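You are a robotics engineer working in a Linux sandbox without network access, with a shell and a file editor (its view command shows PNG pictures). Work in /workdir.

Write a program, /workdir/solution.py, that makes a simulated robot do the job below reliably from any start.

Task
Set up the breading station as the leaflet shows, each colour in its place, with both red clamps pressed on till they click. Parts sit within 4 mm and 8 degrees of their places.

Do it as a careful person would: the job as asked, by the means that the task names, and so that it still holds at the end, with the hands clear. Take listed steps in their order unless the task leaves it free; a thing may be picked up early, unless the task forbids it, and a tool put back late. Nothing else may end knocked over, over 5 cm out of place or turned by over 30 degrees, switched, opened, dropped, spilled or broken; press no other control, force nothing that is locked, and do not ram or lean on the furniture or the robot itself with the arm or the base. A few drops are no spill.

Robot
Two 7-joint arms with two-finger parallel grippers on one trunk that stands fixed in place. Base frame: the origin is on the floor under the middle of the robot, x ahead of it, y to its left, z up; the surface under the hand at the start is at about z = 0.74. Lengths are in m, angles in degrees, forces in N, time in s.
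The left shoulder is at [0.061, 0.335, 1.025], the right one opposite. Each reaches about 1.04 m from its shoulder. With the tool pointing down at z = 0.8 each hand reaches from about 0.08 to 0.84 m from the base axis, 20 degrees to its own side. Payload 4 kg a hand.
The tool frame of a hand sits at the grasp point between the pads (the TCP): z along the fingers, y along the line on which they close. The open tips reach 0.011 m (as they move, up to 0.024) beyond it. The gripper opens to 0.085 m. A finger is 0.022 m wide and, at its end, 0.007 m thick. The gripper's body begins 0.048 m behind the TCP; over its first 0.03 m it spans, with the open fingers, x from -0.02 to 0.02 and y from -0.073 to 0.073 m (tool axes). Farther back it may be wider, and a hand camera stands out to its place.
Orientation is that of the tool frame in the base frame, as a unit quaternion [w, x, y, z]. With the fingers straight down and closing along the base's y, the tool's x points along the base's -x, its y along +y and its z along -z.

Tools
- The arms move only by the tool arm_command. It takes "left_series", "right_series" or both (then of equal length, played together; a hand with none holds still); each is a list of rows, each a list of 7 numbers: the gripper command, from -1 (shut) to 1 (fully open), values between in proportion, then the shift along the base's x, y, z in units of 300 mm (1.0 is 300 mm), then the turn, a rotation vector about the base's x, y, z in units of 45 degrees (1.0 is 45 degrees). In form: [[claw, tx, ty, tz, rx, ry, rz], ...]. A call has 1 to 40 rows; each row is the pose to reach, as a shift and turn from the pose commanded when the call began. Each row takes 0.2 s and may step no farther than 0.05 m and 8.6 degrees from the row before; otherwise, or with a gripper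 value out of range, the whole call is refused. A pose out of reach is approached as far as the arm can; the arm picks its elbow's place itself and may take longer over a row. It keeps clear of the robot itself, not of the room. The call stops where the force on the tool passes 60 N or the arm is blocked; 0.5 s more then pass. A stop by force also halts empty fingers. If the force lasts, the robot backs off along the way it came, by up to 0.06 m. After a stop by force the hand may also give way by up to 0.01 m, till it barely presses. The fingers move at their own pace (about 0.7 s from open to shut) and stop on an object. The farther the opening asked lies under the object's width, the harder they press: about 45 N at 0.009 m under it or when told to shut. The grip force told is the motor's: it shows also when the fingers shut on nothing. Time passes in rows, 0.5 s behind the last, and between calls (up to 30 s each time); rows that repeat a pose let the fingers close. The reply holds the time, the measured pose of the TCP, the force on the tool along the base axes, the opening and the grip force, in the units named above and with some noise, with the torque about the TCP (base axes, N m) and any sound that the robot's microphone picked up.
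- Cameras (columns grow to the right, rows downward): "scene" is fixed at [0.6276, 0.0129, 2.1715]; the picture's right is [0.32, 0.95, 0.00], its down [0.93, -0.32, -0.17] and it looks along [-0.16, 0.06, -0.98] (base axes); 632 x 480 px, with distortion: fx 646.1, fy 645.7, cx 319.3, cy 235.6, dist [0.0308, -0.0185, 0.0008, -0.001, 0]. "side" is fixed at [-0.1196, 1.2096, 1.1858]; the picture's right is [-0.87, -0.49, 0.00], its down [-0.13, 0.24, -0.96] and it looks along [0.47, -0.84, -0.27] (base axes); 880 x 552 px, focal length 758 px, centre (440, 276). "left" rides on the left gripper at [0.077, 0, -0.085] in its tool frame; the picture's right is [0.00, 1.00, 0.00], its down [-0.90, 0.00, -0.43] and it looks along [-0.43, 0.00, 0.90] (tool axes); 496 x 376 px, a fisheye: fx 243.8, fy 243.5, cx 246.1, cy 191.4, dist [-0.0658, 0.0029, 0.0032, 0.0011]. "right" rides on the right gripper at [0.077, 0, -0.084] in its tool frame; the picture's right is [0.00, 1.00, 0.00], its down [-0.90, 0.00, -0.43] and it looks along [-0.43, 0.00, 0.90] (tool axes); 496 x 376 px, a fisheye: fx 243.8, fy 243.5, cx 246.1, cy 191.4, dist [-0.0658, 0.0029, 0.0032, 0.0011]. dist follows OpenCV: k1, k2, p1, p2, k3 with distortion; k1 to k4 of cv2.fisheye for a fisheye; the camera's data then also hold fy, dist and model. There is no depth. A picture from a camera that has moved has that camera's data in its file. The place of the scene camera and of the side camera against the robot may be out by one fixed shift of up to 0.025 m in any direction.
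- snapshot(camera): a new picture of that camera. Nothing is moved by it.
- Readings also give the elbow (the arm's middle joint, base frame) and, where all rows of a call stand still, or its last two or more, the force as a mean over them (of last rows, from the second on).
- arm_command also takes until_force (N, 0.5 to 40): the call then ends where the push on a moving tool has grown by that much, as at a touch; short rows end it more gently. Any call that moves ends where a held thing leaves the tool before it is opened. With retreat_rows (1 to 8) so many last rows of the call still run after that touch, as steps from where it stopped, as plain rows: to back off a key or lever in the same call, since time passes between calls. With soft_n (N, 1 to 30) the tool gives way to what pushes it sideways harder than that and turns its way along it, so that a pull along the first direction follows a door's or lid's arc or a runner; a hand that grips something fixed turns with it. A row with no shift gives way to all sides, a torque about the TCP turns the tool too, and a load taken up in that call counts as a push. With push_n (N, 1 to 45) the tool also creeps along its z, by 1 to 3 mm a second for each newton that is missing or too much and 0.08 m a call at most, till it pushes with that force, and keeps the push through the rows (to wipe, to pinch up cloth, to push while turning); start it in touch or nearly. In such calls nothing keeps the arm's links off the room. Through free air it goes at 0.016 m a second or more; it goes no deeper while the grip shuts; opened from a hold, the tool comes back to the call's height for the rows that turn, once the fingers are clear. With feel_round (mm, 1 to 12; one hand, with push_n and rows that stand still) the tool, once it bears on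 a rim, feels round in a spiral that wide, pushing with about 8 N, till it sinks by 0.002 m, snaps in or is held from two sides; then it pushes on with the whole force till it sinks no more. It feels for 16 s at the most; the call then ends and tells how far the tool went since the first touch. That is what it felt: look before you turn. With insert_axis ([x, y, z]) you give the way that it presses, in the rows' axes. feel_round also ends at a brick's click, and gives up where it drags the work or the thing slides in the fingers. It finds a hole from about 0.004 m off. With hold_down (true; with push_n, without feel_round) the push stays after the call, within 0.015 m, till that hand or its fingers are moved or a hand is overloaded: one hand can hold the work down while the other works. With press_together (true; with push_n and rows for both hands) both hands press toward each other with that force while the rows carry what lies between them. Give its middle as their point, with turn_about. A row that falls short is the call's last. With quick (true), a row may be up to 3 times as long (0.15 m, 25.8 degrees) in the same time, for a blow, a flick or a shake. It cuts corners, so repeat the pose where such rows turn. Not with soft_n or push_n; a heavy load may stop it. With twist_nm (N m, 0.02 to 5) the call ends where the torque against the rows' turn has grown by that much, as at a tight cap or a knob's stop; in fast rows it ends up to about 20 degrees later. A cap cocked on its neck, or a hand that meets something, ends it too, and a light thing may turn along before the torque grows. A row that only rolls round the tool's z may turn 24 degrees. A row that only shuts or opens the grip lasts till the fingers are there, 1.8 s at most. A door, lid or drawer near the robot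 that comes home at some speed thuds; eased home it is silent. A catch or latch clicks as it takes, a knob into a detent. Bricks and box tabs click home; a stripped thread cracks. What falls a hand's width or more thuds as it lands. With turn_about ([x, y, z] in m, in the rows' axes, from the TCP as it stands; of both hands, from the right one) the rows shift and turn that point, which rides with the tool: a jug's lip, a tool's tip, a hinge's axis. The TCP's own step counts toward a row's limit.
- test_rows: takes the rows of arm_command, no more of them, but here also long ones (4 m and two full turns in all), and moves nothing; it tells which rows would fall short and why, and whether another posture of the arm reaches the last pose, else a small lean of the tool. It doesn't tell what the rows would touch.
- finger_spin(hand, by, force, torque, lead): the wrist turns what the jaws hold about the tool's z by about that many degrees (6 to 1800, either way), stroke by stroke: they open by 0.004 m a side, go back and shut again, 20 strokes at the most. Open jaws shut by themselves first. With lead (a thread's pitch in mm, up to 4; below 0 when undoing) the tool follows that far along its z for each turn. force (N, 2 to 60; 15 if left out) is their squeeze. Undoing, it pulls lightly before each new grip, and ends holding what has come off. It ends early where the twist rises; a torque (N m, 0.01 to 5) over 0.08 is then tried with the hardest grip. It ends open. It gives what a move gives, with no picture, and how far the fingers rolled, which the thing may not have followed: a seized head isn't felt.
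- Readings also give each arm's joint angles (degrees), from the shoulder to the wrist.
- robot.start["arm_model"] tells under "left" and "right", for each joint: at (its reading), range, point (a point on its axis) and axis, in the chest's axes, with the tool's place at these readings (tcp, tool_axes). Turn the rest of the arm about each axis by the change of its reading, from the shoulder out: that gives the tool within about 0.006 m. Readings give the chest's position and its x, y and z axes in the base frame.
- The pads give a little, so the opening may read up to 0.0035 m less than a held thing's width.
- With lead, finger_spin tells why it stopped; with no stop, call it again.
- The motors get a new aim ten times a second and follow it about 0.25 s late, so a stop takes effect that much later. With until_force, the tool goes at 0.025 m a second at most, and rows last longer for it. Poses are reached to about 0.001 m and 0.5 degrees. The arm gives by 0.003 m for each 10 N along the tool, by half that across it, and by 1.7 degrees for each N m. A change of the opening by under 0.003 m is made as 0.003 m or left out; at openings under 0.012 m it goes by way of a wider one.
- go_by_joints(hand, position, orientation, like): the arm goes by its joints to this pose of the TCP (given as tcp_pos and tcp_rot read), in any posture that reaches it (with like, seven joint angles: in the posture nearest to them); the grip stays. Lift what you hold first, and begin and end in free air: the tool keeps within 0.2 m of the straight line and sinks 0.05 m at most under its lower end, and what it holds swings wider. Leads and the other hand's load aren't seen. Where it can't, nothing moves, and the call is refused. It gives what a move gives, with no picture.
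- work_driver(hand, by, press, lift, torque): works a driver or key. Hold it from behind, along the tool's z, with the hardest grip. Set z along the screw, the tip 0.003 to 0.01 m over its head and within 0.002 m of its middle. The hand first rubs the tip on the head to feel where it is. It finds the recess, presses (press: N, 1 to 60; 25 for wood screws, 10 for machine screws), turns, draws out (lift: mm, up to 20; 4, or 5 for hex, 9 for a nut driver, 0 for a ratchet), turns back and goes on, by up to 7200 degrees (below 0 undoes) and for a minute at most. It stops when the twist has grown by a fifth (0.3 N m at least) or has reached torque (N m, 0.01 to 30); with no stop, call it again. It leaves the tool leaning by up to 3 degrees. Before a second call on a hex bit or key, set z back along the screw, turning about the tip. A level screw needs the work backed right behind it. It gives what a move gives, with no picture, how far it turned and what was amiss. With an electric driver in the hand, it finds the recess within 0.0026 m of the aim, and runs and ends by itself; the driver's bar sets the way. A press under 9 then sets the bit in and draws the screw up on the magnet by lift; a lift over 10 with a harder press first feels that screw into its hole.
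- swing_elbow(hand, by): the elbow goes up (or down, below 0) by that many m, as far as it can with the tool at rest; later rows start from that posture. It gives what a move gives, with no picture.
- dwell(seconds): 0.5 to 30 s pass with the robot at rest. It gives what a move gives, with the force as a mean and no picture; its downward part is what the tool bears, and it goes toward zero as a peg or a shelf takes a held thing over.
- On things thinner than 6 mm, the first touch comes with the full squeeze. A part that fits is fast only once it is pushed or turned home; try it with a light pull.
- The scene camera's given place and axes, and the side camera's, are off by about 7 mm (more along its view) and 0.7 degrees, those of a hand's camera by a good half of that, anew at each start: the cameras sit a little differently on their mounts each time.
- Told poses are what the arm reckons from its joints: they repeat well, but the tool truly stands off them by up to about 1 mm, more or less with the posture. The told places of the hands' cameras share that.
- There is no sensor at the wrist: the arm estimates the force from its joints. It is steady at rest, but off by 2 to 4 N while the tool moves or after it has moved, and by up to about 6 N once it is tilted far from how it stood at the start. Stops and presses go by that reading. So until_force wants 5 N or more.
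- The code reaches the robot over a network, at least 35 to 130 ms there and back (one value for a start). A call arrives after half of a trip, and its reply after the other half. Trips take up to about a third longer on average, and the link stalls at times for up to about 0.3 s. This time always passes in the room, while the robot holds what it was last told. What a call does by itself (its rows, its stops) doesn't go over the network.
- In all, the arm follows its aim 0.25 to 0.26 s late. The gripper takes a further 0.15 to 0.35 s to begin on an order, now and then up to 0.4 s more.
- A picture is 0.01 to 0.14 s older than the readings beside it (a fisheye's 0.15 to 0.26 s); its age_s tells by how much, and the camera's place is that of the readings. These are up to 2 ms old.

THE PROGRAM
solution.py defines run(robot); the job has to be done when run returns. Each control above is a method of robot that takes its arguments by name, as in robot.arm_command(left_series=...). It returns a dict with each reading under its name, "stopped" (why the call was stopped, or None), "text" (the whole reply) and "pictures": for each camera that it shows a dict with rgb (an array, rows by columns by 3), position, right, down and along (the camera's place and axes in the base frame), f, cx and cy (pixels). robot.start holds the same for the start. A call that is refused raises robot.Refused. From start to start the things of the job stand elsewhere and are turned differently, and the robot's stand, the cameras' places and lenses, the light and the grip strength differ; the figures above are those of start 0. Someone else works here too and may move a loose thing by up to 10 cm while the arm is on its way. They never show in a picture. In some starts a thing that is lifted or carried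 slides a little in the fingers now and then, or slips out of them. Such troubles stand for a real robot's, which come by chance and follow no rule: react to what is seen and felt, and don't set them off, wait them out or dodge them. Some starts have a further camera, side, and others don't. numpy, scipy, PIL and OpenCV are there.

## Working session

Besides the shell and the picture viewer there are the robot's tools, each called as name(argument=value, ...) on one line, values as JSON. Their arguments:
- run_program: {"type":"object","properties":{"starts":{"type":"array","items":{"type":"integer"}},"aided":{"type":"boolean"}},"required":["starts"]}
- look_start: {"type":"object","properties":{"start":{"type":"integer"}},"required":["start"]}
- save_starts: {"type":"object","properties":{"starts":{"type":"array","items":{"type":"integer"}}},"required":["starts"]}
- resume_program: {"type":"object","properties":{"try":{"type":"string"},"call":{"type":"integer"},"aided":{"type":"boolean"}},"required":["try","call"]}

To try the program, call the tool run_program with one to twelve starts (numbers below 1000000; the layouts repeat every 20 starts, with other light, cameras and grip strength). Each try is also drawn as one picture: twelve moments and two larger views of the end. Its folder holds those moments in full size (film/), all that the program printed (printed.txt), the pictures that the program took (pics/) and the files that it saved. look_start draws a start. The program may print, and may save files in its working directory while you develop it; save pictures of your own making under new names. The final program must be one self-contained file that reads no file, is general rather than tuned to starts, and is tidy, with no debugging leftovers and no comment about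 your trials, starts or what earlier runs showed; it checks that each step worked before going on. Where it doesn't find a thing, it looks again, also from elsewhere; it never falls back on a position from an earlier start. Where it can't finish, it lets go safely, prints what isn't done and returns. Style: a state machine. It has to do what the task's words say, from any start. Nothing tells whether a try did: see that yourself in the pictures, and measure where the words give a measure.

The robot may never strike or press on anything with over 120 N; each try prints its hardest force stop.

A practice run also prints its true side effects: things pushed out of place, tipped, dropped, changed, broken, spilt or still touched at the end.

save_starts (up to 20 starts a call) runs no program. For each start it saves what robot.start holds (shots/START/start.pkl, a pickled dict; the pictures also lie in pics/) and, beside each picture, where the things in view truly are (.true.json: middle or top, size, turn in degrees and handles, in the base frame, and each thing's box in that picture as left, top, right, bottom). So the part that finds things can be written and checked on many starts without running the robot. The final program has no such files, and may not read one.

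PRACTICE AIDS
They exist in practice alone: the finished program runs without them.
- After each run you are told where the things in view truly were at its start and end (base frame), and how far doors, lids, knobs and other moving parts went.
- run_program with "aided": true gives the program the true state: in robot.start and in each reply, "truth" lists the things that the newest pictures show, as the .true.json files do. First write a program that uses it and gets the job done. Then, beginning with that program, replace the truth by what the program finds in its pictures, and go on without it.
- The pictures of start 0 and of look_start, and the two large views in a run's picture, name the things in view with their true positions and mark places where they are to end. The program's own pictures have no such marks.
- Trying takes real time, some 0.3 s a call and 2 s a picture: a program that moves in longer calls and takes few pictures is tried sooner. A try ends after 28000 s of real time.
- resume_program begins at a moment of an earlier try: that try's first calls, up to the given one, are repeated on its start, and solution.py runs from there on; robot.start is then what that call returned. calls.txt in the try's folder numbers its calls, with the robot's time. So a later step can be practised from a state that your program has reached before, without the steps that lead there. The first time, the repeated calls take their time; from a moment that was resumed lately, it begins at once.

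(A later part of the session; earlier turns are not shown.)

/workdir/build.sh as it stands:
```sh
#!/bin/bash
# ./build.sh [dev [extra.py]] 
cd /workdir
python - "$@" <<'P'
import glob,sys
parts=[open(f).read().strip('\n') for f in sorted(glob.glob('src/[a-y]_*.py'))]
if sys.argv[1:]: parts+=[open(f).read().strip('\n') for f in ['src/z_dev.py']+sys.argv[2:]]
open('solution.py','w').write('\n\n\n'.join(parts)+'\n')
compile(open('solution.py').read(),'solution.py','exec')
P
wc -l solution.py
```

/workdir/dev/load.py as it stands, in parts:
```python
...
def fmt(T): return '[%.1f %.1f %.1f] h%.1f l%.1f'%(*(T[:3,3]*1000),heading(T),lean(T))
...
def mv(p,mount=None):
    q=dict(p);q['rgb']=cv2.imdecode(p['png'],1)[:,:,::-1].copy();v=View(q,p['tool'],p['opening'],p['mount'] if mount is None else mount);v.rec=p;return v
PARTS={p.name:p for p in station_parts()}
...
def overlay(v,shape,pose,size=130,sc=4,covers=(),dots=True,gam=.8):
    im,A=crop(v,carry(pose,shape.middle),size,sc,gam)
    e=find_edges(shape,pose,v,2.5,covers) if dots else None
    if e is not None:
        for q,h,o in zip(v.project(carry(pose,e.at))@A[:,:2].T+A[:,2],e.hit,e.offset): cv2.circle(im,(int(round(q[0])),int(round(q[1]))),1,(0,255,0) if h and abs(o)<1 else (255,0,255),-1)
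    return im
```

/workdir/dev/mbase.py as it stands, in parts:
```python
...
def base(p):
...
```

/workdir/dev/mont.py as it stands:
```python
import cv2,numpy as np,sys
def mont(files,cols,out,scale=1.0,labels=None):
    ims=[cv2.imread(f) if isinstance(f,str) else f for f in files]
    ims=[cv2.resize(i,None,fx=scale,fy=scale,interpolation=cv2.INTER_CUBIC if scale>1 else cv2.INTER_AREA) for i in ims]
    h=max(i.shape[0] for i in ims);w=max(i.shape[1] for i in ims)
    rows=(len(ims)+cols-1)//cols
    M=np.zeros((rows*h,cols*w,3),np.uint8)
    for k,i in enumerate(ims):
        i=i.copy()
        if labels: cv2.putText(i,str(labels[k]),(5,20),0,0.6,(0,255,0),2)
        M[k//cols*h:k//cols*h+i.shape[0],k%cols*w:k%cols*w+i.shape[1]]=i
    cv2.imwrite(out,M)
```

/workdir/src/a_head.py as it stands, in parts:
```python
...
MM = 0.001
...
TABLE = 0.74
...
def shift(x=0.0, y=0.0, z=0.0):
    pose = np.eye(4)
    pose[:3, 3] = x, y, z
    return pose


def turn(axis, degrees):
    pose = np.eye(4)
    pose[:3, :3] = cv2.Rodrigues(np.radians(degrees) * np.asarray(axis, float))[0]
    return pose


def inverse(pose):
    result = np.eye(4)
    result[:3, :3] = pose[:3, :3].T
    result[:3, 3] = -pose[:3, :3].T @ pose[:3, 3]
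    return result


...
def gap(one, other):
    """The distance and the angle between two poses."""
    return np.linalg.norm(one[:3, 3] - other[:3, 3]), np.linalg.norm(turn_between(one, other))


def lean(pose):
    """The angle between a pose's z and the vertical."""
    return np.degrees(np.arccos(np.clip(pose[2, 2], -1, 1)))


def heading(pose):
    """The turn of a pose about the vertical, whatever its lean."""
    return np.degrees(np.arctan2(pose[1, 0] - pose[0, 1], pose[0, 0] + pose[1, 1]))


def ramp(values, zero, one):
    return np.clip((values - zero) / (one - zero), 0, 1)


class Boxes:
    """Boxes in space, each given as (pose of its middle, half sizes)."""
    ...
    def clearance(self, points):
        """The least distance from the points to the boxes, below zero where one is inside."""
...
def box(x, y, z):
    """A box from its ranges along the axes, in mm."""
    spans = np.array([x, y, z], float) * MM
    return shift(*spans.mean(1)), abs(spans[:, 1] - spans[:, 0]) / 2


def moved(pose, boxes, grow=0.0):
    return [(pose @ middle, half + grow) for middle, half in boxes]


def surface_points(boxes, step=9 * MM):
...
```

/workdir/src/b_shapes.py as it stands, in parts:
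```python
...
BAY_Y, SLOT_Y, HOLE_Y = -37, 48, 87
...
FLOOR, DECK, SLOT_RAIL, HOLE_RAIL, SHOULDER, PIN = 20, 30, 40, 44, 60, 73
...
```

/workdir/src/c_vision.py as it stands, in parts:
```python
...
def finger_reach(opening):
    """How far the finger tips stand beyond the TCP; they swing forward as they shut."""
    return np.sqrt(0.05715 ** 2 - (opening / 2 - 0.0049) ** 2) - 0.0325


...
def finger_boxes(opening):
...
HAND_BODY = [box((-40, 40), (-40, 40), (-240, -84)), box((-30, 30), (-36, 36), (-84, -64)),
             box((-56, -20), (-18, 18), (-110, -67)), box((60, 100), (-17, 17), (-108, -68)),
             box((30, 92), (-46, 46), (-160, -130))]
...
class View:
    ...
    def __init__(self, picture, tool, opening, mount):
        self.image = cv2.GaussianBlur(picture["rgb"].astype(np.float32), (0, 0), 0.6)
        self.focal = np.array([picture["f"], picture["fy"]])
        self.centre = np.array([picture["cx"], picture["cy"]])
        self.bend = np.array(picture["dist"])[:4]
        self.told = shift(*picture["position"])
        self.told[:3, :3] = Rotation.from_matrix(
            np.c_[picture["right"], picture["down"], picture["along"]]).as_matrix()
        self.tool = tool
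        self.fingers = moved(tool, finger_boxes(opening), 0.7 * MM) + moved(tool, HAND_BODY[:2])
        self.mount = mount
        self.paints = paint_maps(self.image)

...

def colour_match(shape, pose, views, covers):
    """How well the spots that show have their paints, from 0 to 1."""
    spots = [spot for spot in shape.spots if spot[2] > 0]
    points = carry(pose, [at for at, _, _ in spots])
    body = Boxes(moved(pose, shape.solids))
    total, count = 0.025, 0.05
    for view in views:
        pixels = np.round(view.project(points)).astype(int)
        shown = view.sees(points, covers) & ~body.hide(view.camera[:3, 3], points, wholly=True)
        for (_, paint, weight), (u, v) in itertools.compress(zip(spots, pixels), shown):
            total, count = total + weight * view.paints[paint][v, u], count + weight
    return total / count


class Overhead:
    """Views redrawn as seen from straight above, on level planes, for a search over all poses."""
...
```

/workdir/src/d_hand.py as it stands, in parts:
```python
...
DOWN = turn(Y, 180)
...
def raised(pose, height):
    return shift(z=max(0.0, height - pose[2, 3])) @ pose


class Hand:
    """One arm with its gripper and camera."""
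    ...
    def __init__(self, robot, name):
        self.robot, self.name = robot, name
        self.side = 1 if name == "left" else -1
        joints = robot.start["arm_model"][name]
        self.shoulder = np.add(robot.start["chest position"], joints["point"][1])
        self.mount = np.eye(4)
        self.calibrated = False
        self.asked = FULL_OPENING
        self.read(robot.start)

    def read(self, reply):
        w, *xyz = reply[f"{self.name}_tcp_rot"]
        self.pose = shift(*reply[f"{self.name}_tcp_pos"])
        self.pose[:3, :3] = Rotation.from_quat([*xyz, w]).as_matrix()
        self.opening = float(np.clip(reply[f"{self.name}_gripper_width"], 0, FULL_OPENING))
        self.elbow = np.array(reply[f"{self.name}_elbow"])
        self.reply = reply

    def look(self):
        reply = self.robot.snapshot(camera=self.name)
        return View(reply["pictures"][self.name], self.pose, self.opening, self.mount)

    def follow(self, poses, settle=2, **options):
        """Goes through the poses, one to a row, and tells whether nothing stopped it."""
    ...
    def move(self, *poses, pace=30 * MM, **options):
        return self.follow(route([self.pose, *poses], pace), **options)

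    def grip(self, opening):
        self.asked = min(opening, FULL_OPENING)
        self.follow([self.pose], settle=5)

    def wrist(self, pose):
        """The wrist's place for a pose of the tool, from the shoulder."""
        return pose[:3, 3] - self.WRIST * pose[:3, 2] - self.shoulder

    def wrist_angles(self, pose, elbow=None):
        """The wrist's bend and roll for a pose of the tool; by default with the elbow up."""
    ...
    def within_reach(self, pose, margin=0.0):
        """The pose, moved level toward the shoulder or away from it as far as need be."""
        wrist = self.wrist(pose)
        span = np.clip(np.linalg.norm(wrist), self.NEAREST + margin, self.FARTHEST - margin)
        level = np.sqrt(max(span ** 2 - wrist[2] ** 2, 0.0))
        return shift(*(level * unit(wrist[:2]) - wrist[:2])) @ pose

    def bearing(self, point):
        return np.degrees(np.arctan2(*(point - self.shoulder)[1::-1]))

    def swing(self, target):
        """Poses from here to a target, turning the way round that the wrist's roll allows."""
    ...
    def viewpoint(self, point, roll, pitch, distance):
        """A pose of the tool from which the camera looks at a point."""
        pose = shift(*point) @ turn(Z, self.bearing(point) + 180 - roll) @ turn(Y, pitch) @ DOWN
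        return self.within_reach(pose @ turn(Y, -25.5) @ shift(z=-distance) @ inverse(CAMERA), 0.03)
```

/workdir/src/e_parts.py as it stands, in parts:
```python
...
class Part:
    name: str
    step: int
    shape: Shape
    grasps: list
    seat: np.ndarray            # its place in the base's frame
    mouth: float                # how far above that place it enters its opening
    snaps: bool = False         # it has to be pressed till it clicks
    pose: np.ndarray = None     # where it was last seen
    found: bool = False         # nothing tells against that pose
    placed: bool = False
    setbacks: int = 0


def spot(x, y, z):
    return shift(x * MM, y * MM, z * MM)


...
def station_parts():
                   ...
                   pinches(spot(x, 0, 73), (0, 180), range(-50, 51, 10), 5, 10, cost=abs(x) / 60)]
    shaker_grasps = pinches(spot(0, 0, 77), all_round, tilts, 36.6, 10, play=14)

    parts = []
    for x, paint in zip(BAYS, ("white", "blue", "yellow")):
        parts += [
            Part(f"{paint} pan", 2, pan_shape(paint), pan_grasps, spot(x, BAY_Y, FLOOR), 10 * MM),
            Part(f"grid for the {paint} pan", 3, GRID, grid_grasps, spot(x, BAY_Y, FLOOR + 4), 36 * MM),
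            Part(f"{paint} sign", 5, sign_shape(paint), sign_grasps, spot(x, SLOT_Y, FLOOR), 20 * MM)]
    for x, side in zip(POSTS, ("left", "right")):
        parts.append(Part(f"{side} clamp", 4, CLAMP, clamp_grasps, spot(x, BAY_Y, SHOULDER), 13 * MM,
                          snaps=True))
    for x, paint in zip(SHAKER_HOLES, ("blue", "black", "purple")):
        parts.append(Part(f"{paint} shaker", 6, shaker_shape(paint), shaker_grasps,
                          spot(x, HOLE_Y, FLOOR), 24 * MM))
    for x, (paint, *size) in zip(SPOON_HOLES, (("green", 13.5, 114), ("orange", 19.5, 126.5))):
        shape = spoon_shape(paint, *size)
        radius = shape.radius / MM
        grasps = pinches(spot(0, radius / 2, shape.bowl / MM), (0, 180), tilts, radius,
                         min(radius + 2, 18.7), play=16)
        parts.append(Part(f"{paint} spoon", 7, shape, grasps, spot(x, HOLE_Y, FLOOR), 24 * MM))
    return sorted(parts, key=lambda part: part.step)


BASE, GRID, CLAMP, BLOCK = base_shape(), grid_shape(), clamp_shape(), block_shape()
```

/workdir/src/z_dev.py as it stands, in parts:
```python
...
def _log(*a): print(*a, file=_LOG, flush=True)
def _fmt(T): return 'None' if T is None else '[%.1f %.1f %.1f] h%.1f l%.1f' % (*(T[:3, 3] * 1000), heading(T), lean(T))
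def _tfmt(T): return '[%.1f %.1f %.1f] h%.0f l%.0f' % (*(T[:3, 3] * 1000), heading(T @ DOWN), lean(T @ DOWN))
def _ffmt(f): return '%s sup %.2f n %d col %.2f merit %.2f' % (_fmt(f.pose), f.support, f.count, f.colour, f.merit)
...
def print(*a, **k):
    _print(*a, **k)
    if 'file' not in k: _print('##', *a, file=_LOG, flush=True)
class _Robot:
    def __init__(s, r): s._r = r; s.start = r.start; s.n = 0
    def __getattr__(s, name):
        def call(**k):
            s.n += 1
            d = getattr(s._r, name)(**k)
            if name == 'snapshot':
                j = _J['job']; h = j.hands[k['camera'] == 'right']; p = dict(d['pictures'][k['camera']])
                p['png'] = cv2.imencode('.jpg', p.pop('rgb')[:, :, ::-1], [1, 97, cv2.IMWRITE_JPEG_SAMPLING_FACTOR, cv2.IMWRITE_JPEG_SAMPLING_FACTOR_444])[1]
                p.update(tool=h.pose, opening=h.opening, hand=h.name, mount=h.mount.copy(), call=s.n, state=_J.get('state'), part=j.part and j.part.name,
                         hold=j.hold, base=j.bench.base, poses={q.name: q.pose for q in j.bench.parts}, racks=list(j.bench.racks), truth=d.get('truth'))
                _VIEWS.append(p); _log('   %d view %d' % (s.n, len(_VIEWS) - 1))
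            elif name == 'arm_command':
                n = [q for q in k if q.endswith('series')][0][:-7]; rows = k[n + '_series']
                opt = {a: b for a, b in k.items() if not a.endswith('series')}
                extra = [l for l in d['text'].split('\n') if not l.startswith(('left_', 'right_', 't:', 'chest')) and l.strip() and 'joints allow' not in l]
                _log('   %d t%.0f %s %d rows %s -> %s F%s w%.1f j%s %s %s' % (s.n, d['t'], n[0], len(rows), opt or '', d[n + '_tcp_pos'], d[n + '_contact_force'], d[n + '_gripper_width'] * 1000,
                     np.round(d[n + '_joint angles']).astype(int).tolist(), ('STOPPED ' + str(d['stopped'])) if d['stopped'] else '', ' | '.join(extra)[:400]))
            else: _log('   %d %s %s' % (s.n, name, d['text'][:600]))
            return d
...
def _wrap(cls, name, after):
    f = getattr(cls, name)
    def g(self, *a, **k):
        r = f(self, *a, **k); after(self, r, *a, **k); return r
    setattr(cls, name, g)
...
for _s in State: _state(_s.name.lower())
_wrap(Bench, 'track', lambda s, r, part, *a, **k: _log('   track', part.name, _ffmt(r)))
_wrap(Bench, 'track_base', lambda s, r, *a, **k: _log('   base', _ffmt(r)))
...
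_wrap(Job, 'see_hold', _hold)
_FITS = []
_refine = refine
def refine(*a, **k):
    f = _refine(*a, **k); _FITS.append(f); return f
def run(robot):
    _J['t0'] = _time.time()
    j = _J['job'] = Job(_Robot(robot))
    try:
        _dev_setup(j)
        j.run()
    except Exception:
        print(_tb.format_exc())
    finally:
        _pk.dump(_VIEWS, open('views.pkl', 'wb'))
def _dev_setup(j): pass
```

```bash
cd /workdir; python - <<'P'
def sub(f,a,b,n=1):
    s=open(f).read(); assert a in s,(f,a); open(f,'w').write(s.replace(a,b) if n==0 else s.replace(a,b,n))
f='src/c_vision.py'
sub(f,'finger_boxes(opening), 0.7 * MM)','finger_boxes(opening), 1.5 * MM)')
sub(f,'''def colour_match(''','''def fit_near(shape, guess, views, tight, loose, covers, axes=None):
    """Keeps close to the guess, unless a fit with loose play is borne out clearly better."""
    kept = refine(shape, guess, views, tight, (4, 3, 2, 1.5), covers, axes)
    if kept.support > 0.88:
        return kept
    steps = [sign * 1.4 * play * axis for play, axis in zip(loose, np.eye(6)) for sign in (1, -1)
             if play >= 5]
    freed = refine(shape, guess, views, loose, (6, 4, 3, 2, 1.5), covers, axes)
    for start in steps:
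        if freed.support < 0.85:
            other = refine(shape, guess, views, loose, (6, 4, 3, 2, 1.5), covers, axes, start)
            freed = max(freed, other, key=lambda fit: fit.merit)
    return freed if freed.support > kept.support + 0.1 else kept


def colour_match(''')
f='src/d_hand.py'
sub(f,'''        self.calibrated = False
''','')
sub(f,'self.follow([self.pose], settle=5)','self.follow([self.pose], settle=1)')
f='src/e_parts.py'
sub(f,'''    pose: np.ndarray = None     # where it was last seen
    found: bool = False         # nothing tells against that pose
    placed: bool = False
    setbacks: int = 0
''','''    rack: list = ()             # the room taken by what it stands in at first, in its own frame
    pose: np.ndarray = None     # where it is, as far as known
    last: np.ndarray = None     # where it was before it got lost
    stand: list = ()            # its rack, where it was seen
    placed: bool = False
    setbacks: int = 0

    def lose(self):
        if self.pose is not None:
            self.last, self.pose, self.placed = self.pose, None, False
''')
sub(f,'''spot(x, SLOT_Y, FLOOR), 20 * MM)]''','''spot(x, SLOT_Y, FLOOR), 20 * MM,
                 rack=[box((-45, 45), (-14, 14), (0, 19))])]''')
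sub(f,'min(radius + 2, 18.7), play=16)','radius - 2.5, play=16)')
sub(f,'''spot(x, HOLE_Y, FLOOR), 24 * MM))
    return''','''spot(x, HOLE_Y, FLOOR), 24 * MM,
                          rack=[box((-17, 17), (-14, 14), (0, 19))]))
    return''')
P
cat > src/f_bench.py <<'P'
# ------------------------------------------------------------------------- what is known of the bench

TRAY = TABLE + 4 * MM
HOVER = 0.07            # how far back from a grasp the hand stops to look
GOOD_FIT = 0.5


@functools.lru_cache
def hand_points(opening):
    return np.concatenate([surface_points(finger_boxes(opening)), surface_points(HAND_BODY, 0.014)])


def levelled(shape, pose):
    """The pose set upright on the tray, if it is within a measuring error of that."""
    if abs(pose[2, 3] - TRAY) > 2 * MM or lean(pose) > 2:
        return pose
    middle = carry(pose, shape.middle)
    return shift(*middle[:2], TRAY) @ turn(Z, heading(pose)) @ shift(*-shape.middle[:2])


@dataclass
class Plan:
    hand: Hand
    grasp: Grasp
    goal: np.ndarray    # where the part is to go, in the base's frame
    cost: float


class Bench:
    def __init__(self):
        self.base = None
        self.parts = station_parts()

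    def part_solids(self, without=None):
        return [solid for part in self.parts if part is not without and part.pose is not None
                for solid in moved(part.pose, part.shape.solids)]

    def solids(self, without=None):
        stands = [solid for part in self.parts for solid in part.stand]
        return moved(self.base, BASE.solids) + stands + self.part_solids(without)

    def obstacles(self, without=None, wary=False):
        """All that is known, with the table and the room behind the base where the leaflet leans.
        To be wary is to reckon with parts that have not been found, anywhere on the table."""
        unknown = self.base is None or wary and any(part.pose is None for part in self.parts)
        table = moved(shift(z=TRAY), [box((150, 1200), (-1200, 1200), (-50, 130 if unknown else 0))])
        if self.base is None:
            return Boxes(table)
        behind = shift(self.base[0, 3] + 0.2, self.base[1, 3], TABLE) @ turn(Y, 20)
        return Boxes(self.solids(without) + table + moved(behind, [box((0, 200), (-220, 220), (0, 320))]))

    def find_base(self, views, middle, calibrate=False):
        covers = [solid for part in self.parts if part.pose is not None and not part.placed
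                  for solid in moved(part.pose, part.shape.solids)]
        guesses = Overhead(views, middle, 0.36).search(BASE, np.eye(4), TABLE, 3)
        fit = max((refine(BASE, pose, views, (20, 20, 2, 0.1, 0.1, 5), (8, 6, 4, 3), covers)
                   for _, pose in guesses), key=lambda fit: fit.merit)
        if calibrate and fit.merit > 0.3:
            fit = refine(BASE, fit.pose, views, (10, 10, 2, 0.1, 0.1, 3), (6, 4, 3, 2, 1.5, 1.5, 1.5),
                         covers, mount=True)
        return fit

    def move_base(self, pose):
        for part in self.parts:
            if part.placed:
                part.pose = pose @ inverse(self.base) @ part.pose
        self.base = pose

    def track_base(self, views):
        """Follows the base by new views, and tells whether they bear it out."""
        fit = refine(BASE, self.base, views, (4, 4, 0.2, 0.05, 0.05, 1), (5, 3, 2, 1.5),
                     self.part_solids())
        if fit.support > 0.55 and fit.count > 40:
            self.move_base(fit.pose)
        return fit.support > 0.55

    def track(self, part, views):
        """Follows a part at rest, and tells whether the views and the newest of them bear it out."""
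        covers = self.solids(part)
        fit = fit_near(part.shape, levelled(part.shape, part.pose), views,
                       (3, 3, 0.4, 0.7, 0.7, 5), (6, 6, 3, 3, 3, 15), covers)
        newest = refine(part.shape, fit.pose, views[-1:], [0.5] * 6, (2,), covers)
        if fit.merit < GOOD_FIT or newest.count > 15 and newest.support < 0.5:
            return False
        part.pose = fit.pose
        return True

    def identify(self, views, middle, radius):
        """Looks in the views for all parts whose place is not known."""
        overhead = Overhead(views, middle, radius)
        for part in self.parts:
            if part.pose is not None:
                continue
            shape, stand, part.stand = part.shape, part.stand, ()
            covers = self.solids(part)
            taken = [other.pose[:3, 3] for other in self.parts if other.pose is not None]
            fits = [refine(shape, pose, views, (10, 10, 3, 3, 3, 20), covers=covers)
                    for _, pose in overhead.search(shape, np.eye(4), TRAY, 6)]
            fits = [fit for fit in fits
                    if all(np.linalg.norm(fit.pose[:3, 3] - at) > 0.02 for at in taken)]
            best = max(fits, key=lambda fit: fit.merit, default=None)
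            if best and shape.spin == 360:
                best = max((refine(shape, best.pose @ turn(Z, angle), views, (5, 5, 3, 3, 3, 20),
                                   covers=covers) for angle in range(0, 360, 30)),
                           key=lambda fit: fit.merit)
            if best and best.merit > GOOD_FIT:
                part.pose, stand = best.pose, moved(best.pose, part.rack)
            part.stand = stand

    def misplacement(self, part, goal, views):
        """Finds a part near a goal. Gives its distance and angle from there, or None if unseen."""
        goal = self.base @ goal
        fit = fit_near(part.shape, goal, views, (1, 1, 0.5, 1, 1, 2), (5, 5, 5, 4, 4, 8),
                       self.solids(part))
        if fit.support < GOOD_FIT or fit.colour < 0.2:
            return None
        part.pose = fit.pose
        return gap(*(pose @ shift(*part.shape.middle) for pose in (fit.pose, goal)))

    def plan(self, part, goals, hands, at_work):
        """The easiest way for either hand to take a part to one of the goals, if there is any."""
        options = []
        for hand, grasp in itertools.product(hands, part.grasps):
            take = part.pose @ grasp.pose
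            cost = grasp.cost + max(hand.strain(take), hand.strain(shift(z=0.07) @ take))
            if cost == np.inf or lean(take @ DOWN) > 60:
                continue
            for goal in goals:
                put = self.base @ goal @ grasp.pose
                strain = max(hand.strain(put), hand.strain(shift(z=0.07) @ put))
                roll = abs(hand.wrist_angles(put)[1] - hand.wrist_angles(take)[1])
                options.append(Plan(hand, grasp, goal,
                                    cost + strain + roll / 400 + 0.2 * (hand is not at_work)))
        obstacles, best = self.obstacles(part), None
        for option in sorted(options, key=lambda option: option.cost):
            if option.cost >= (best.cost if best else np.inf):
                break
            room = min(self.room(obstacles, pose @ option.grasp.pose, option.grasp)
                       for pose in (part.pose, self.base @ option.goal))
            option.cost += 2 * ramp(room, 8 * MM, 1 * MM) ** 2 if room > 1 * MM else np.inf
            if option.cost < (best.cost if best else np.inf):
                best = option
        return best

    @staticmethod
    def room(obstacles, tool, grasp):
        """The least clearance of a hand that comes to a pose along its axis and leaves it upward."""
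        open_, shut = hand_points(grasp.opening), hand_points(grasp.width)
        stations = [(tool @ shift(z=-back), open_) for back in (0, 0.02, 0.04, HOVER)]
        stations += [(shift(z=up) @ tool, shut) for up in (0, 0.025, 0.05)]
        stations += [(shift(z=0.03) @ tool @ shift(z=-HOVER), open_)]
        least = np.inf
        for pose, points in stations:
            least = min(least, obstacles.clearance(carry(pose, points)))
            if least < 1 * MM:
                break
        return least
P
cat > src/g_job.py <<'P'
# ------------------------------------------------------------------------------ the state machine

class State(Enum):
    SURVEY = auto()
    CHOOSE = auto()
    SEARCH = auto()
    APPROACH = auto()
    GRASP = auto()
    CARRY = auto()
    FIND_BASE = auto()
    INSERT = auto()
    PRESS = auto()
    RELEASE = auto()
    INSPECT = auto()
    REVIEW = auto()
    FINISH = auto()


class Job:
    TOUCH = 8           # the force at which a careful move stops, in N
    SETBACKS = 9        # how many a part may have before the job is given up

    def __init__(self, robot):
        self.robot = robot
        self.hands = [Hand(robot, "left"), Hand(robot, "right")]
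        self.bench = Bench()
        self.hand = None    # the hand at work; the other one is parked
        self.part = None
        self.plan = None
        self.views = []     # of the part, on the way to it
        self.hold = None    # the held part's pose in the tool's frame
        self.jams = 0       # how often the held part has missed its opening

    def run(self):
        state = State.SURVEY
        while state:
            state = getattr(self, state.name.lower())()

    def setback(self, why, then):
        print(f"{self.part.name}: {why}")
        self.part.setbacks += 1
        return then if self.part.setbacks < self.SETBACKS else State.FINISH

    # Moving and looking

    def travel(self, hand, target, land=True):
        """Goes over whatever is in between, no higher than that takes, and down to a pose."""
        points, held = hand_points(round(max(hand.asked, hand.opening), 3)), None
        if self.hold is not None:
            points, held = np.concatenate([points, carry(self.hold, self.part.shape.points)]), self.part
        obstacles, way = self.bench.obstacles(held, wary=True), hand.swing(target)
        ends = np.array([way[0][2, 3], target[2, 3]])
        for height in np.arange(min(ends.min(), 1.1), 1.12, 0.012):
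            lifts = np.linspace(*np.maximum(height - ends, 0), len(way))
            over = [hand.within_reach(shift(z=lift) @ pose) for lift, pose in zip(lifts, way)]
            if all(obstacles.clearance(carry(pose, points)) > 0.02 for pose in over):
                break
        return hand.move(*over, *[target] * land)

    def use(self, hand):
        """Puts a hand to work, with the other one out of its way."""
        if hand is not self.hand:
            self.park(self.hands[hand is self.hands[0]])
            self.hand = hand

    def park(self, hand):
        pose = shift(0.3, 0.62 * hand.side, 1.05)
        roll = np.clip(hand.wrist_angles(hand.pose, hand.elbow - hand.shoulder)[1], -90, 90)
        self.travel(hand, pose @ turn(Z, hand.bearing(pose[:3, 3]) + 180 - roll) @ DOWN)

    def tour(self, stops):
        """Pictures from a row of viewpoints, each a point, the wrist's roll, a pitch and a distance."""
        views = []
        for stop in stops:
            pose = self.hand.within_reach(raised(self.hand.viewpoint(*stop), 0.91), 0.02)
            self.travel(self.hand, pose, land=False)
            views.append(self.hand.look())
        return views

    def glance(self, hover):
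        """A picture from beside a hovering pose, to see what shows only edge-on from there."""
        sides = [shift(z=0.03) @ hover @ shift(y=y) for y in (-0.06, 0.06)]
        side = min(sides, key=lambda pose: np.linalg.norm(self.hand.wrist(pose)))
        self.travel(self.hand, side, land=False)
        return self.hand.look()

    def scan(self, middle):
        corners = ((-1, -1, 100), (-1, 1, 40), (1, 1, -40), (1, -1, -100))
        views = self.tour([(np.array([middle[0] + 0.07 * x, middle[1] + 0.05 * y, TRAY + 0.03]), roll, 12, 0.27)
                           for x, y, roll in corners])
        self.bench.identify(views, middle, 0.28)

    def see_hold(self, view):
        """Finds how the part sits in the fingers, and tells whether it does."""
        part, hand = self.part, self.hand
        part.pose = hand.pose @ self.hold
        if hand.opening < self.plan.grasp.width / 2:
            return False
        pads = hand.pose @ shift(z=finger_reach(hand.opening) - 0.01)
        fit = fit_near(part.shape, part.pose, [view], (0.7, 0.7, 0.7, 1.5, 1.5, 1.5),
                       (5, 1, 5, 3, 7, 4), self.bench.solids(part), pads)
        if fit.support > 0.45:
            part.pose, self.hold = fit.pose, inverse(hand.pose) @ fit.pose
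        return True

    def over_goal(self, height):
        return shift(z=height) @ self.bench.base @ self.plan.goal @ inverse(self.hold)

    def let_go(self):
        hand = self.hand
        self.hold = None
        hand.grip(self.plan.grasp.opening)
        hand.move(hand.pose @ shift(z=-0.02), pace=7 * MM, settle=0)
        hand.move(hand.pose @ shift(z=0.02 - HOVER))

    def dropped(self):
        self.let_go()
        return self.setback("it is not in the fingers", State.SEARCH)

    # The states

    def survey(self):
        """Finds the base, checks each hand's camera against it, and finds the parts beside it."""
        bench = self.bench
        for hand in self.hands:
            self.use(hand)
            if bench.base is None:
                views = self.tour([(np.array([0.5, 0.05, TABLE]), 120, 15, 0.36)])
                bench.base = bench.find_base(views, (0.5, 0.05)).pose
            stops = ((0, 130, -15, 0.3), (120, 110, 22, 0.19), (0, 60, 25, 0.24), (-120, 0, 20, 0.19),
                     (0, -30, -15, 0.3), (110, -70, 15, 0.21), (-110, -120, 22, 0.21), (0, -135, 0, 0.27))
            views = self.tour([(carry(bench.base, (x * MM, 0, DECK * MM)), *rest) for x, *rest in stops])
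            fit = bench.find_base(views, bench.base[:2, 3], calibrate=True)
            if fit.support < 0.7:
                print("The base was not found.")
                return State.FINISH
            bench.base = fit.pose
            self.scan((0.48, bench.base[1, 3] + 0.35 * hand.side))
        return State.CHOOSE

    def choose(self):
        """Picks the next part of the first step that is not complete."""
        waiting = [part for part in self.bench.parts if not part.placed]
        if not waiting:
            return State.REVIEW
        waiting = [part for part in waiting if part.step == waiting[0].step]
        for self.part in waiting:
            if self.part.pose is None:
                return State.SEARCH
        for self.part in waiting:
            goals = [self.part.seat @ turn(Z, angle) for angle in range(0, 360, self.part.shape.spin or 90)]
            self.plan = self.bench.plan(self.part, goals, self.hands, self.hand)
            if self.plan:
                return State.APPROACH
        return self.setback("no way to take it", State.SEARCH)

    def search(self):
        part = self.part
        part.lose()
        middle = part.last[:2, 3] if part.last is not None else (0.48, 0.4 if part.step in (2, 6) else -0.3)
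        self.use(self.hands[int(middle[1] < 0)])
        self.scan(middle)
        if part.pose is None:
            part.setbacks += 2
            return self.setback("not found", State.CHOOSE)
        return State.CHOOSE

    def approach(self):
        """Brings the hand over the part, and makes sure that it is still there."""
        part, grasp, hand = self.part, self.plan.grasp, self.plan.hand
        self.use(hand)
        hand.asked = grasp.opening
        planned, back = part.pose, grasp.pose @ shift(z=-HOVER)
        self.views = [self.glance(part.pose @ back)]
        if not self.bench.track(part, self.views):
            return self.setback("not where it was", State.SEARCH)
        if not self.travel(hand, part.pose @ back):
            return self.setback("the hand did not get there", State.CHOOSE)
        self.views.append(hand.look())
        if not self.bench.track(part, self.views):
            return self.setback("not where it was", State.SEARCH)
        distance, angle = gap(planned, part.pose)
        if distance > 5 * MM or angle > 8:
            return self.setback("it has moved", State.CHOOSE)
        return State.GRASP

    def grasp(self):
        """Goes down around the part, looks once more, shuts the fingers and lifts it a little."""
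        part, grasp, hand = self.part, self.plan.grasp, self.hand
        take = part.pose @ grasp.pose
        hand.move(take @ shift(z=-0.035), settle=1)
        hand.move(take, pace=5 * MM, until_force=self.TOUCH)
        there = self.bench.track(part, self.views + [hand.look()])
        distance, angle = gap(hand.pose, part.pose @ grasp.pose)
        if not there or distance > 4 * MM or angle > 6:
            self.let_go()
            return self.setback("not between the fingers", State.SEARCH)
        if distance > 0.7 * MM or angle > 1:
            hand.move(part.pose @ grasp.pose, until_force=self.TOUCH)
        hand.grip(0.0)
        if abs(hand.opening - grasp.width) > min(5 * MM, grasp.width * 0.7):
            self.let_go()
            return self.setback("the fingers did not shut on it", State.SEARCH)
        self.hold, self.jams = inverse(hand.pose) @ part.pose, 0
        hand.move(shift(z=0.03) @ hand.pose, pace=6 * MM)
        return State.CARRY if self.see_hold(hand.look()) else self.dropped()

    def carry(self):
        """Brings the part just over its opening, checking it and the base on the way."""
        part, hand = self.part, self.hand
        for height in (0.04, 0.006):
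            target = self.over_goal(part.mouth + height)
            arrived = self.travel(hand, target) if height > 0.01 else hand.move(target, pace=12 * MM)
            view = hand.look()
            if not self.see_hold(view):
                return self.dropped()
            if not arrived:
                return self.setback("the hand did not get there", State.CARRY)
            if not self.bench.track_base([view]):
                return self.setback("the base is not where it was", State.FIND_BASE)
        return State.INSERT

    def find_base(self):
        hand, views = self.hand, []
        for y in (0, -0.06, 0.06):
            self.travel(hand, raised(shift(y=y) @ self.over_goal(0), 1.0), land=False)
            views.append(hand.look())
        fit = self.bench.find_base(views, self.bench.base[:2, 3])
        if fit.support > 0.45:
            self.bench.move_base(fit.pose)
        return State.CARRY

    def insert(self):
        """Lowers the part into its opening, and makes sure of that before it is let go."""
        part, hand = self.part, self.hand
        hand.move(self.over_goal(part.mouth + 3 * MM), settle=1)
        hand.move(self.over_goal(0), pace=2.5 * MM, until_force=self.TOUCH)
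        allowed = (6 if part.snaps else 3.5) * MM
        if self.jams > 1 and hand.pose[2, 3] - self.over_goal(0)[2, 3] > allowed:
            hand.follow([hand.pose], push_n=8, feel_round=4, insert_axis=[0, 0, -1])
        if not self.see_hold(hand.look()):
            self.let_go()
            return State.INSPECT
        distance, angle = gap(part.pose, self.bench.base @ self.plan.goal)
        if distance < allowed and angle < 5:
            return State.PRESS if part.snaps else State.RELEASE
        self.jams += 1
        hand.move(raised(hand.pose, self.over_goal(part.mouth + 0.01)[2, 3]), pace=6 * MM)
        return self.setback("it did not go in", State.CARRY)

    def press(self):
        """Presses a clamp down, gently at first, till it clicks."""
        hand = self.hand
        for force in (20, 40, 40):
            hand.move(shift(z=-0.018) @ hand.pose, pace=1.5 * MM, settle=0, until_force=force)
            if "snap" in hand.reply["text"]:
                return State.RELEASE
        print("no snap")
        return State.RELEASE

    def release(self):
        self.part.pose = self.hand.pose @ self.hold
        self.let_go()
        return State.INSPECT

    def inspect(self):
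        """Checks from two sides that the part has come to rest in its place."""
        views = [self.hand.look()]
        views.append(self.glance(self.hand.pose))
        self.bench.track_base(views)
        return self.judge(self.plan.goal, views) or State.CHOOSE

    def judge(self, goal, views):
        """Notes whether the part is in its place; if not, gives the state that mends that."""
        part = self.part
        off = self.bench.misplacement(part, goal, views)
        part.placed = bool(off) and off[0] < 3.3 * MM and off[1] < 6.5
        if not off:
            return self.setback("not seen in its place", State.SEARCH)
        if not part.placed:
            return self.setback(f"{off[0] / MM:.1f} mm and {off[1]:.0f} degrees off", State.CHOOSE)

    def review(self):
        """Checks the whole station once more."""
        bench = self.bench
        stops = ((110, 40, 15, 0.26), (0, 100, 20, 0.26), (-110, 0, 15, 0.26), (0, -100, 20, 0.26))
        views = self.tour([(carry(bench.base, (x * MM, 0.02, 0.06)), *rest) for x, *rest in stops])
        bench.track_base(views)
        for self.part in bench.parts:
            turned = heading(inverse(bench.base @ self.part.seat) @ self.part.pose)
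            spin = self.part.shape.spin or 1
            state = self.judge(self.part.seat @ turn(Z, spin * round(turned / spin)), views)
            if state:
                return state
        return State.FINISH

    def finish(self):
        if self.hold is not None:
            self.hand.move(shift(z=-0.2) @ self.hand.pose, pace=5 * MM, until_force=self.TOUCH)
            self.let_go()
        for hand in self.hands:
            self.park(hand)
        left = [part.name for part in self.bench.parts if not part.placed]
        print("Not done: " + ", ".join(left) if left else "The breading station is set up.")


def run(robot):
    Job(robot).run()
P
python - <<'P'
def sub(f,a,b,n=1):
    s=open(f).read(); assert a in s,(f,a); open(f,'w').write(s.replace(a,b) if n==0 else s.replace(a,b,n))
f='/workdir/src/z_dev.py'
sub(f,"s._r = r; s.start = r.start; s.n = 0","s._r = r; s.start = r.start; s.n = 0; s.Refused = r.Refused")
sub(f,"racks=list(j.bench.racks)","racks=[b for q in j.bench.parts for b in q.stand], placed=[q.name for q in j.bench.parts if q.placed]")
s=open(f).read()
i=s.index("_wrap(Bench, 'track',");j=s.index("def run(robot):")
s=s[:i]+'''_FITS = []
_refine = refine
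def refine(*a, **k):
    f = _refine(*a, **k); _FITS.append(f); return f
_fit_near = fit_near
def fit_near(shape, guess, *a, **k):
    n = len(_FITS); f = _fit_near(shape, guess, *a, **k); kept = _FITS[n]
    axes = a[4] if len(a) > 4 else shift(*carry(guess, shape.middle))
    e = inverse(axes) @ f.pose @ inverse(guess) @ axes
    _log('      fit', 'kept' if f is kept else 'FREED (kept %.2f)' % kept.support, _ffmt(f), 'sh', (e[:3, 3] * 1000).round(1), 'tn', Rotation.from_matrix(e[:3, :3]).as_rotvec(degrees=True).round(1), 'tries', len(_FITS) - n)
    return f
_wrap(Bench, 'track', lambda s, r, part, *a, **k: _log('   track', part.name, r, 'newest %.2f n %d' % (_FITS[-1].support, _FITS[-1].count)))
_wrap(Bench, 'track_base', lambda s, r, *a, **k: _log('   base', r, _ffmt(_FITS[-1])))
_wrap(Bench, 'misplacement', lambda s, r, part, *a, **k: _log('   off', part.name, r and '%.1f mm %.1f deg' % (r[0] * 1000, r[1])))
_wrap(Bench, 'find_base', lambda s, r, v, *a, **k: _log('   find base', _ffmt(r), (v[0].mount[:3, 3] * 1000).round(2), (Rotation.from_matrix(v[0].mount[:3, :3]).as_rotvec() * 1000).round(1)))
_wrap(Bench, 'identify', lambda s, r, *a, **k: _log('   identify', '; '.join('%s %s' % (p.name, _fmt(p.pose)) for p in s.parts if not p.placed)))
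_wrap(Bench, 'plan', lambda s, r, part, *a, **k: _log('   plan', part.name, r and '%s cost %.2f grasp %s goal %s' % (r.hand.name, r.cost, _tfmt(r.grasp.pose), _fmt(r.goal))))
'''+s[j:]
s=s.replace("'joints allow' not in l]","'joints allow' not in l and not l.startswith('stopped')]")
open(f,'w').write(s)
P
./build.sh dev; cd dev; cat > t10.py <<'P'
from load import *
V=views('005')
for idx,mid in ((range(9,13),(.48,.454)),(range(21,25),(.48,-.246)),(range(123,127),(.45,-.267)),(range(128,132),(.45,-.267))):
    b=Bench();b.base=V[idx[0]]['base'];t=time.time()
    b.identify([mv(V[i]) for i in idx],mid,.28);print(round(time.time()-t,1),'; '.join('%s %s'%(p.name,fmt(p.pose)) for p in b.parts if p.pose is not None))
for i in (122,127):
    p=[q for q in b.parts if q.name=='orange spoon'][0];P0=p.pose;print(b.track(p,[mv(V[i])]),fmt(p.pose));p.pose=P0
P
python t10.py
```

```text
1434 solution.py
4.9 white pan [456.3 494.6 743.7] h0.1 l0.2; blue pan [343.0 494.5 743.3] h0.1 l1.0; yellow pan [570.2 494.9 744.1] h0.2 l0.2; yellow sign [528.8 494.0 741.8] h87.8 l2.5; blue shaker [360.5 384.1 743.5] h5.0 l0.2; black shaker [570.8 379.1 743.9] h0.9 l0.2; purple shaker [456.5 378.8 744.2] h-3.1 l0.3
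4.8 grid for the white pan [299.9 -166.5 745.9] h4.1 l0.6; grid for the blue pan [584.6 -178.4 743.9] h0.0 l0.1; grid for the yellow pan [470.8 -178.4 744.0] h-0.0 l0.3; left clamp [379.9 -190.5 743.7] h37.6 l0.8; right clamp [328.2 -292.4 743.9] h90.2 l2.3; white sign [556.2 -292.5 744.4] h90.1 l0.4; blue sign [610.1 -292.4 743.4] h90.6 l1.0; yellow sign [501.2 -292.2 744.6] h90.0 l0.4; green spoon [437.2 -318.1 744.3] h-90.7 l1.1; orange spoon [434.4 -266.0 744.0] h-90.0 l3.8
4.2 yellow sign [497.6 -18.9 751.2] h89.3 l4.2; green spoon [534.8 14.0 744.8] h-113.5 l4.4; orange spoon [443.2 -265.6 744.3] h-25.1 l5.3
4.1 yellow sign [498.2 -21.2 751.2] h89.0 l4.1; green spoon [535.8 21.1 750.1] h-84.4 l3.8; orange spoon [442.3 -264.7 745.1] h-25.6 l5.9
False [442.3 -264.7 745.1] h-25.6 l5.9
False [442.3 -264.7 745.1] h-25.6 l5.9
```

```bash
cd /workdir/dev; cat > t11.py <<'P'
from load import *
V=views('005');sh=PARTS['orange spoon'].shape
vs=[mv(V[i]) for i in range(123,127)];cov=moved(V[123]['base'],BASE.solids)
P0=shift(.4432,-.2656,.7443)
for a in range(0,360,30):
    f=refine(sh,P0@turn(Z,a),vs,(5,5,3,3,3,20),covers=cov);print(a,fmt(f.pose),'%.2f %d %.2f'%(f.support,f.count,f.colour))
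f=max((refine(sh,P0@turn(Z,a),vs,(5,5,3,3,3,20),covers=cov) for a in range(0,360,30)),key=lambda f:f.merit)
mont([overlay(v,sh,f.pose,120,4) for v in vs+[mv(V[122]),mv(V[127])]],3,'../view/a.png')
P
python t11.py
```

```text
0 [442.2 -267.7 743.5] h-5.8 l1.1 0.41 145 0.81
30 [445.2 -265.1 741.1] h32.5 l1.8 0.40 178 0.49
60 [443.8 -265.4 744.6] h62.7 l0.2 0.36 197 0.43
90 [442.8 -267.6 743.3] h91.0 l2.6 0.40 191 0.42
120 [445.1 -265.8 742.7] h116.2 l1.5 0.40 231 0.57
150 [443.8 -265.9 744.2] h148.0 l1.0 0.41 228 0.55
180 [442.7 -266.2 744.2] h178.8 l1.1 0.43 238 0.57
210 [442.9 -266.2 743.4] h-150.8 l0.8 0.44 229 0.84
240 [442.8 -266.0 744.2] h-120.1 l0.7 0.42 193 0.94
270 [442.3 -265.4 745.5] h-91.2 l0.6 0.45 185 0.90
300 [442.8 -266.6 743.0] h-63.3 l2.0 0.43 178 0.83
330 [443.0 -265.5 745.6] h-36.5 l1.0 0.37 146 0.72
```

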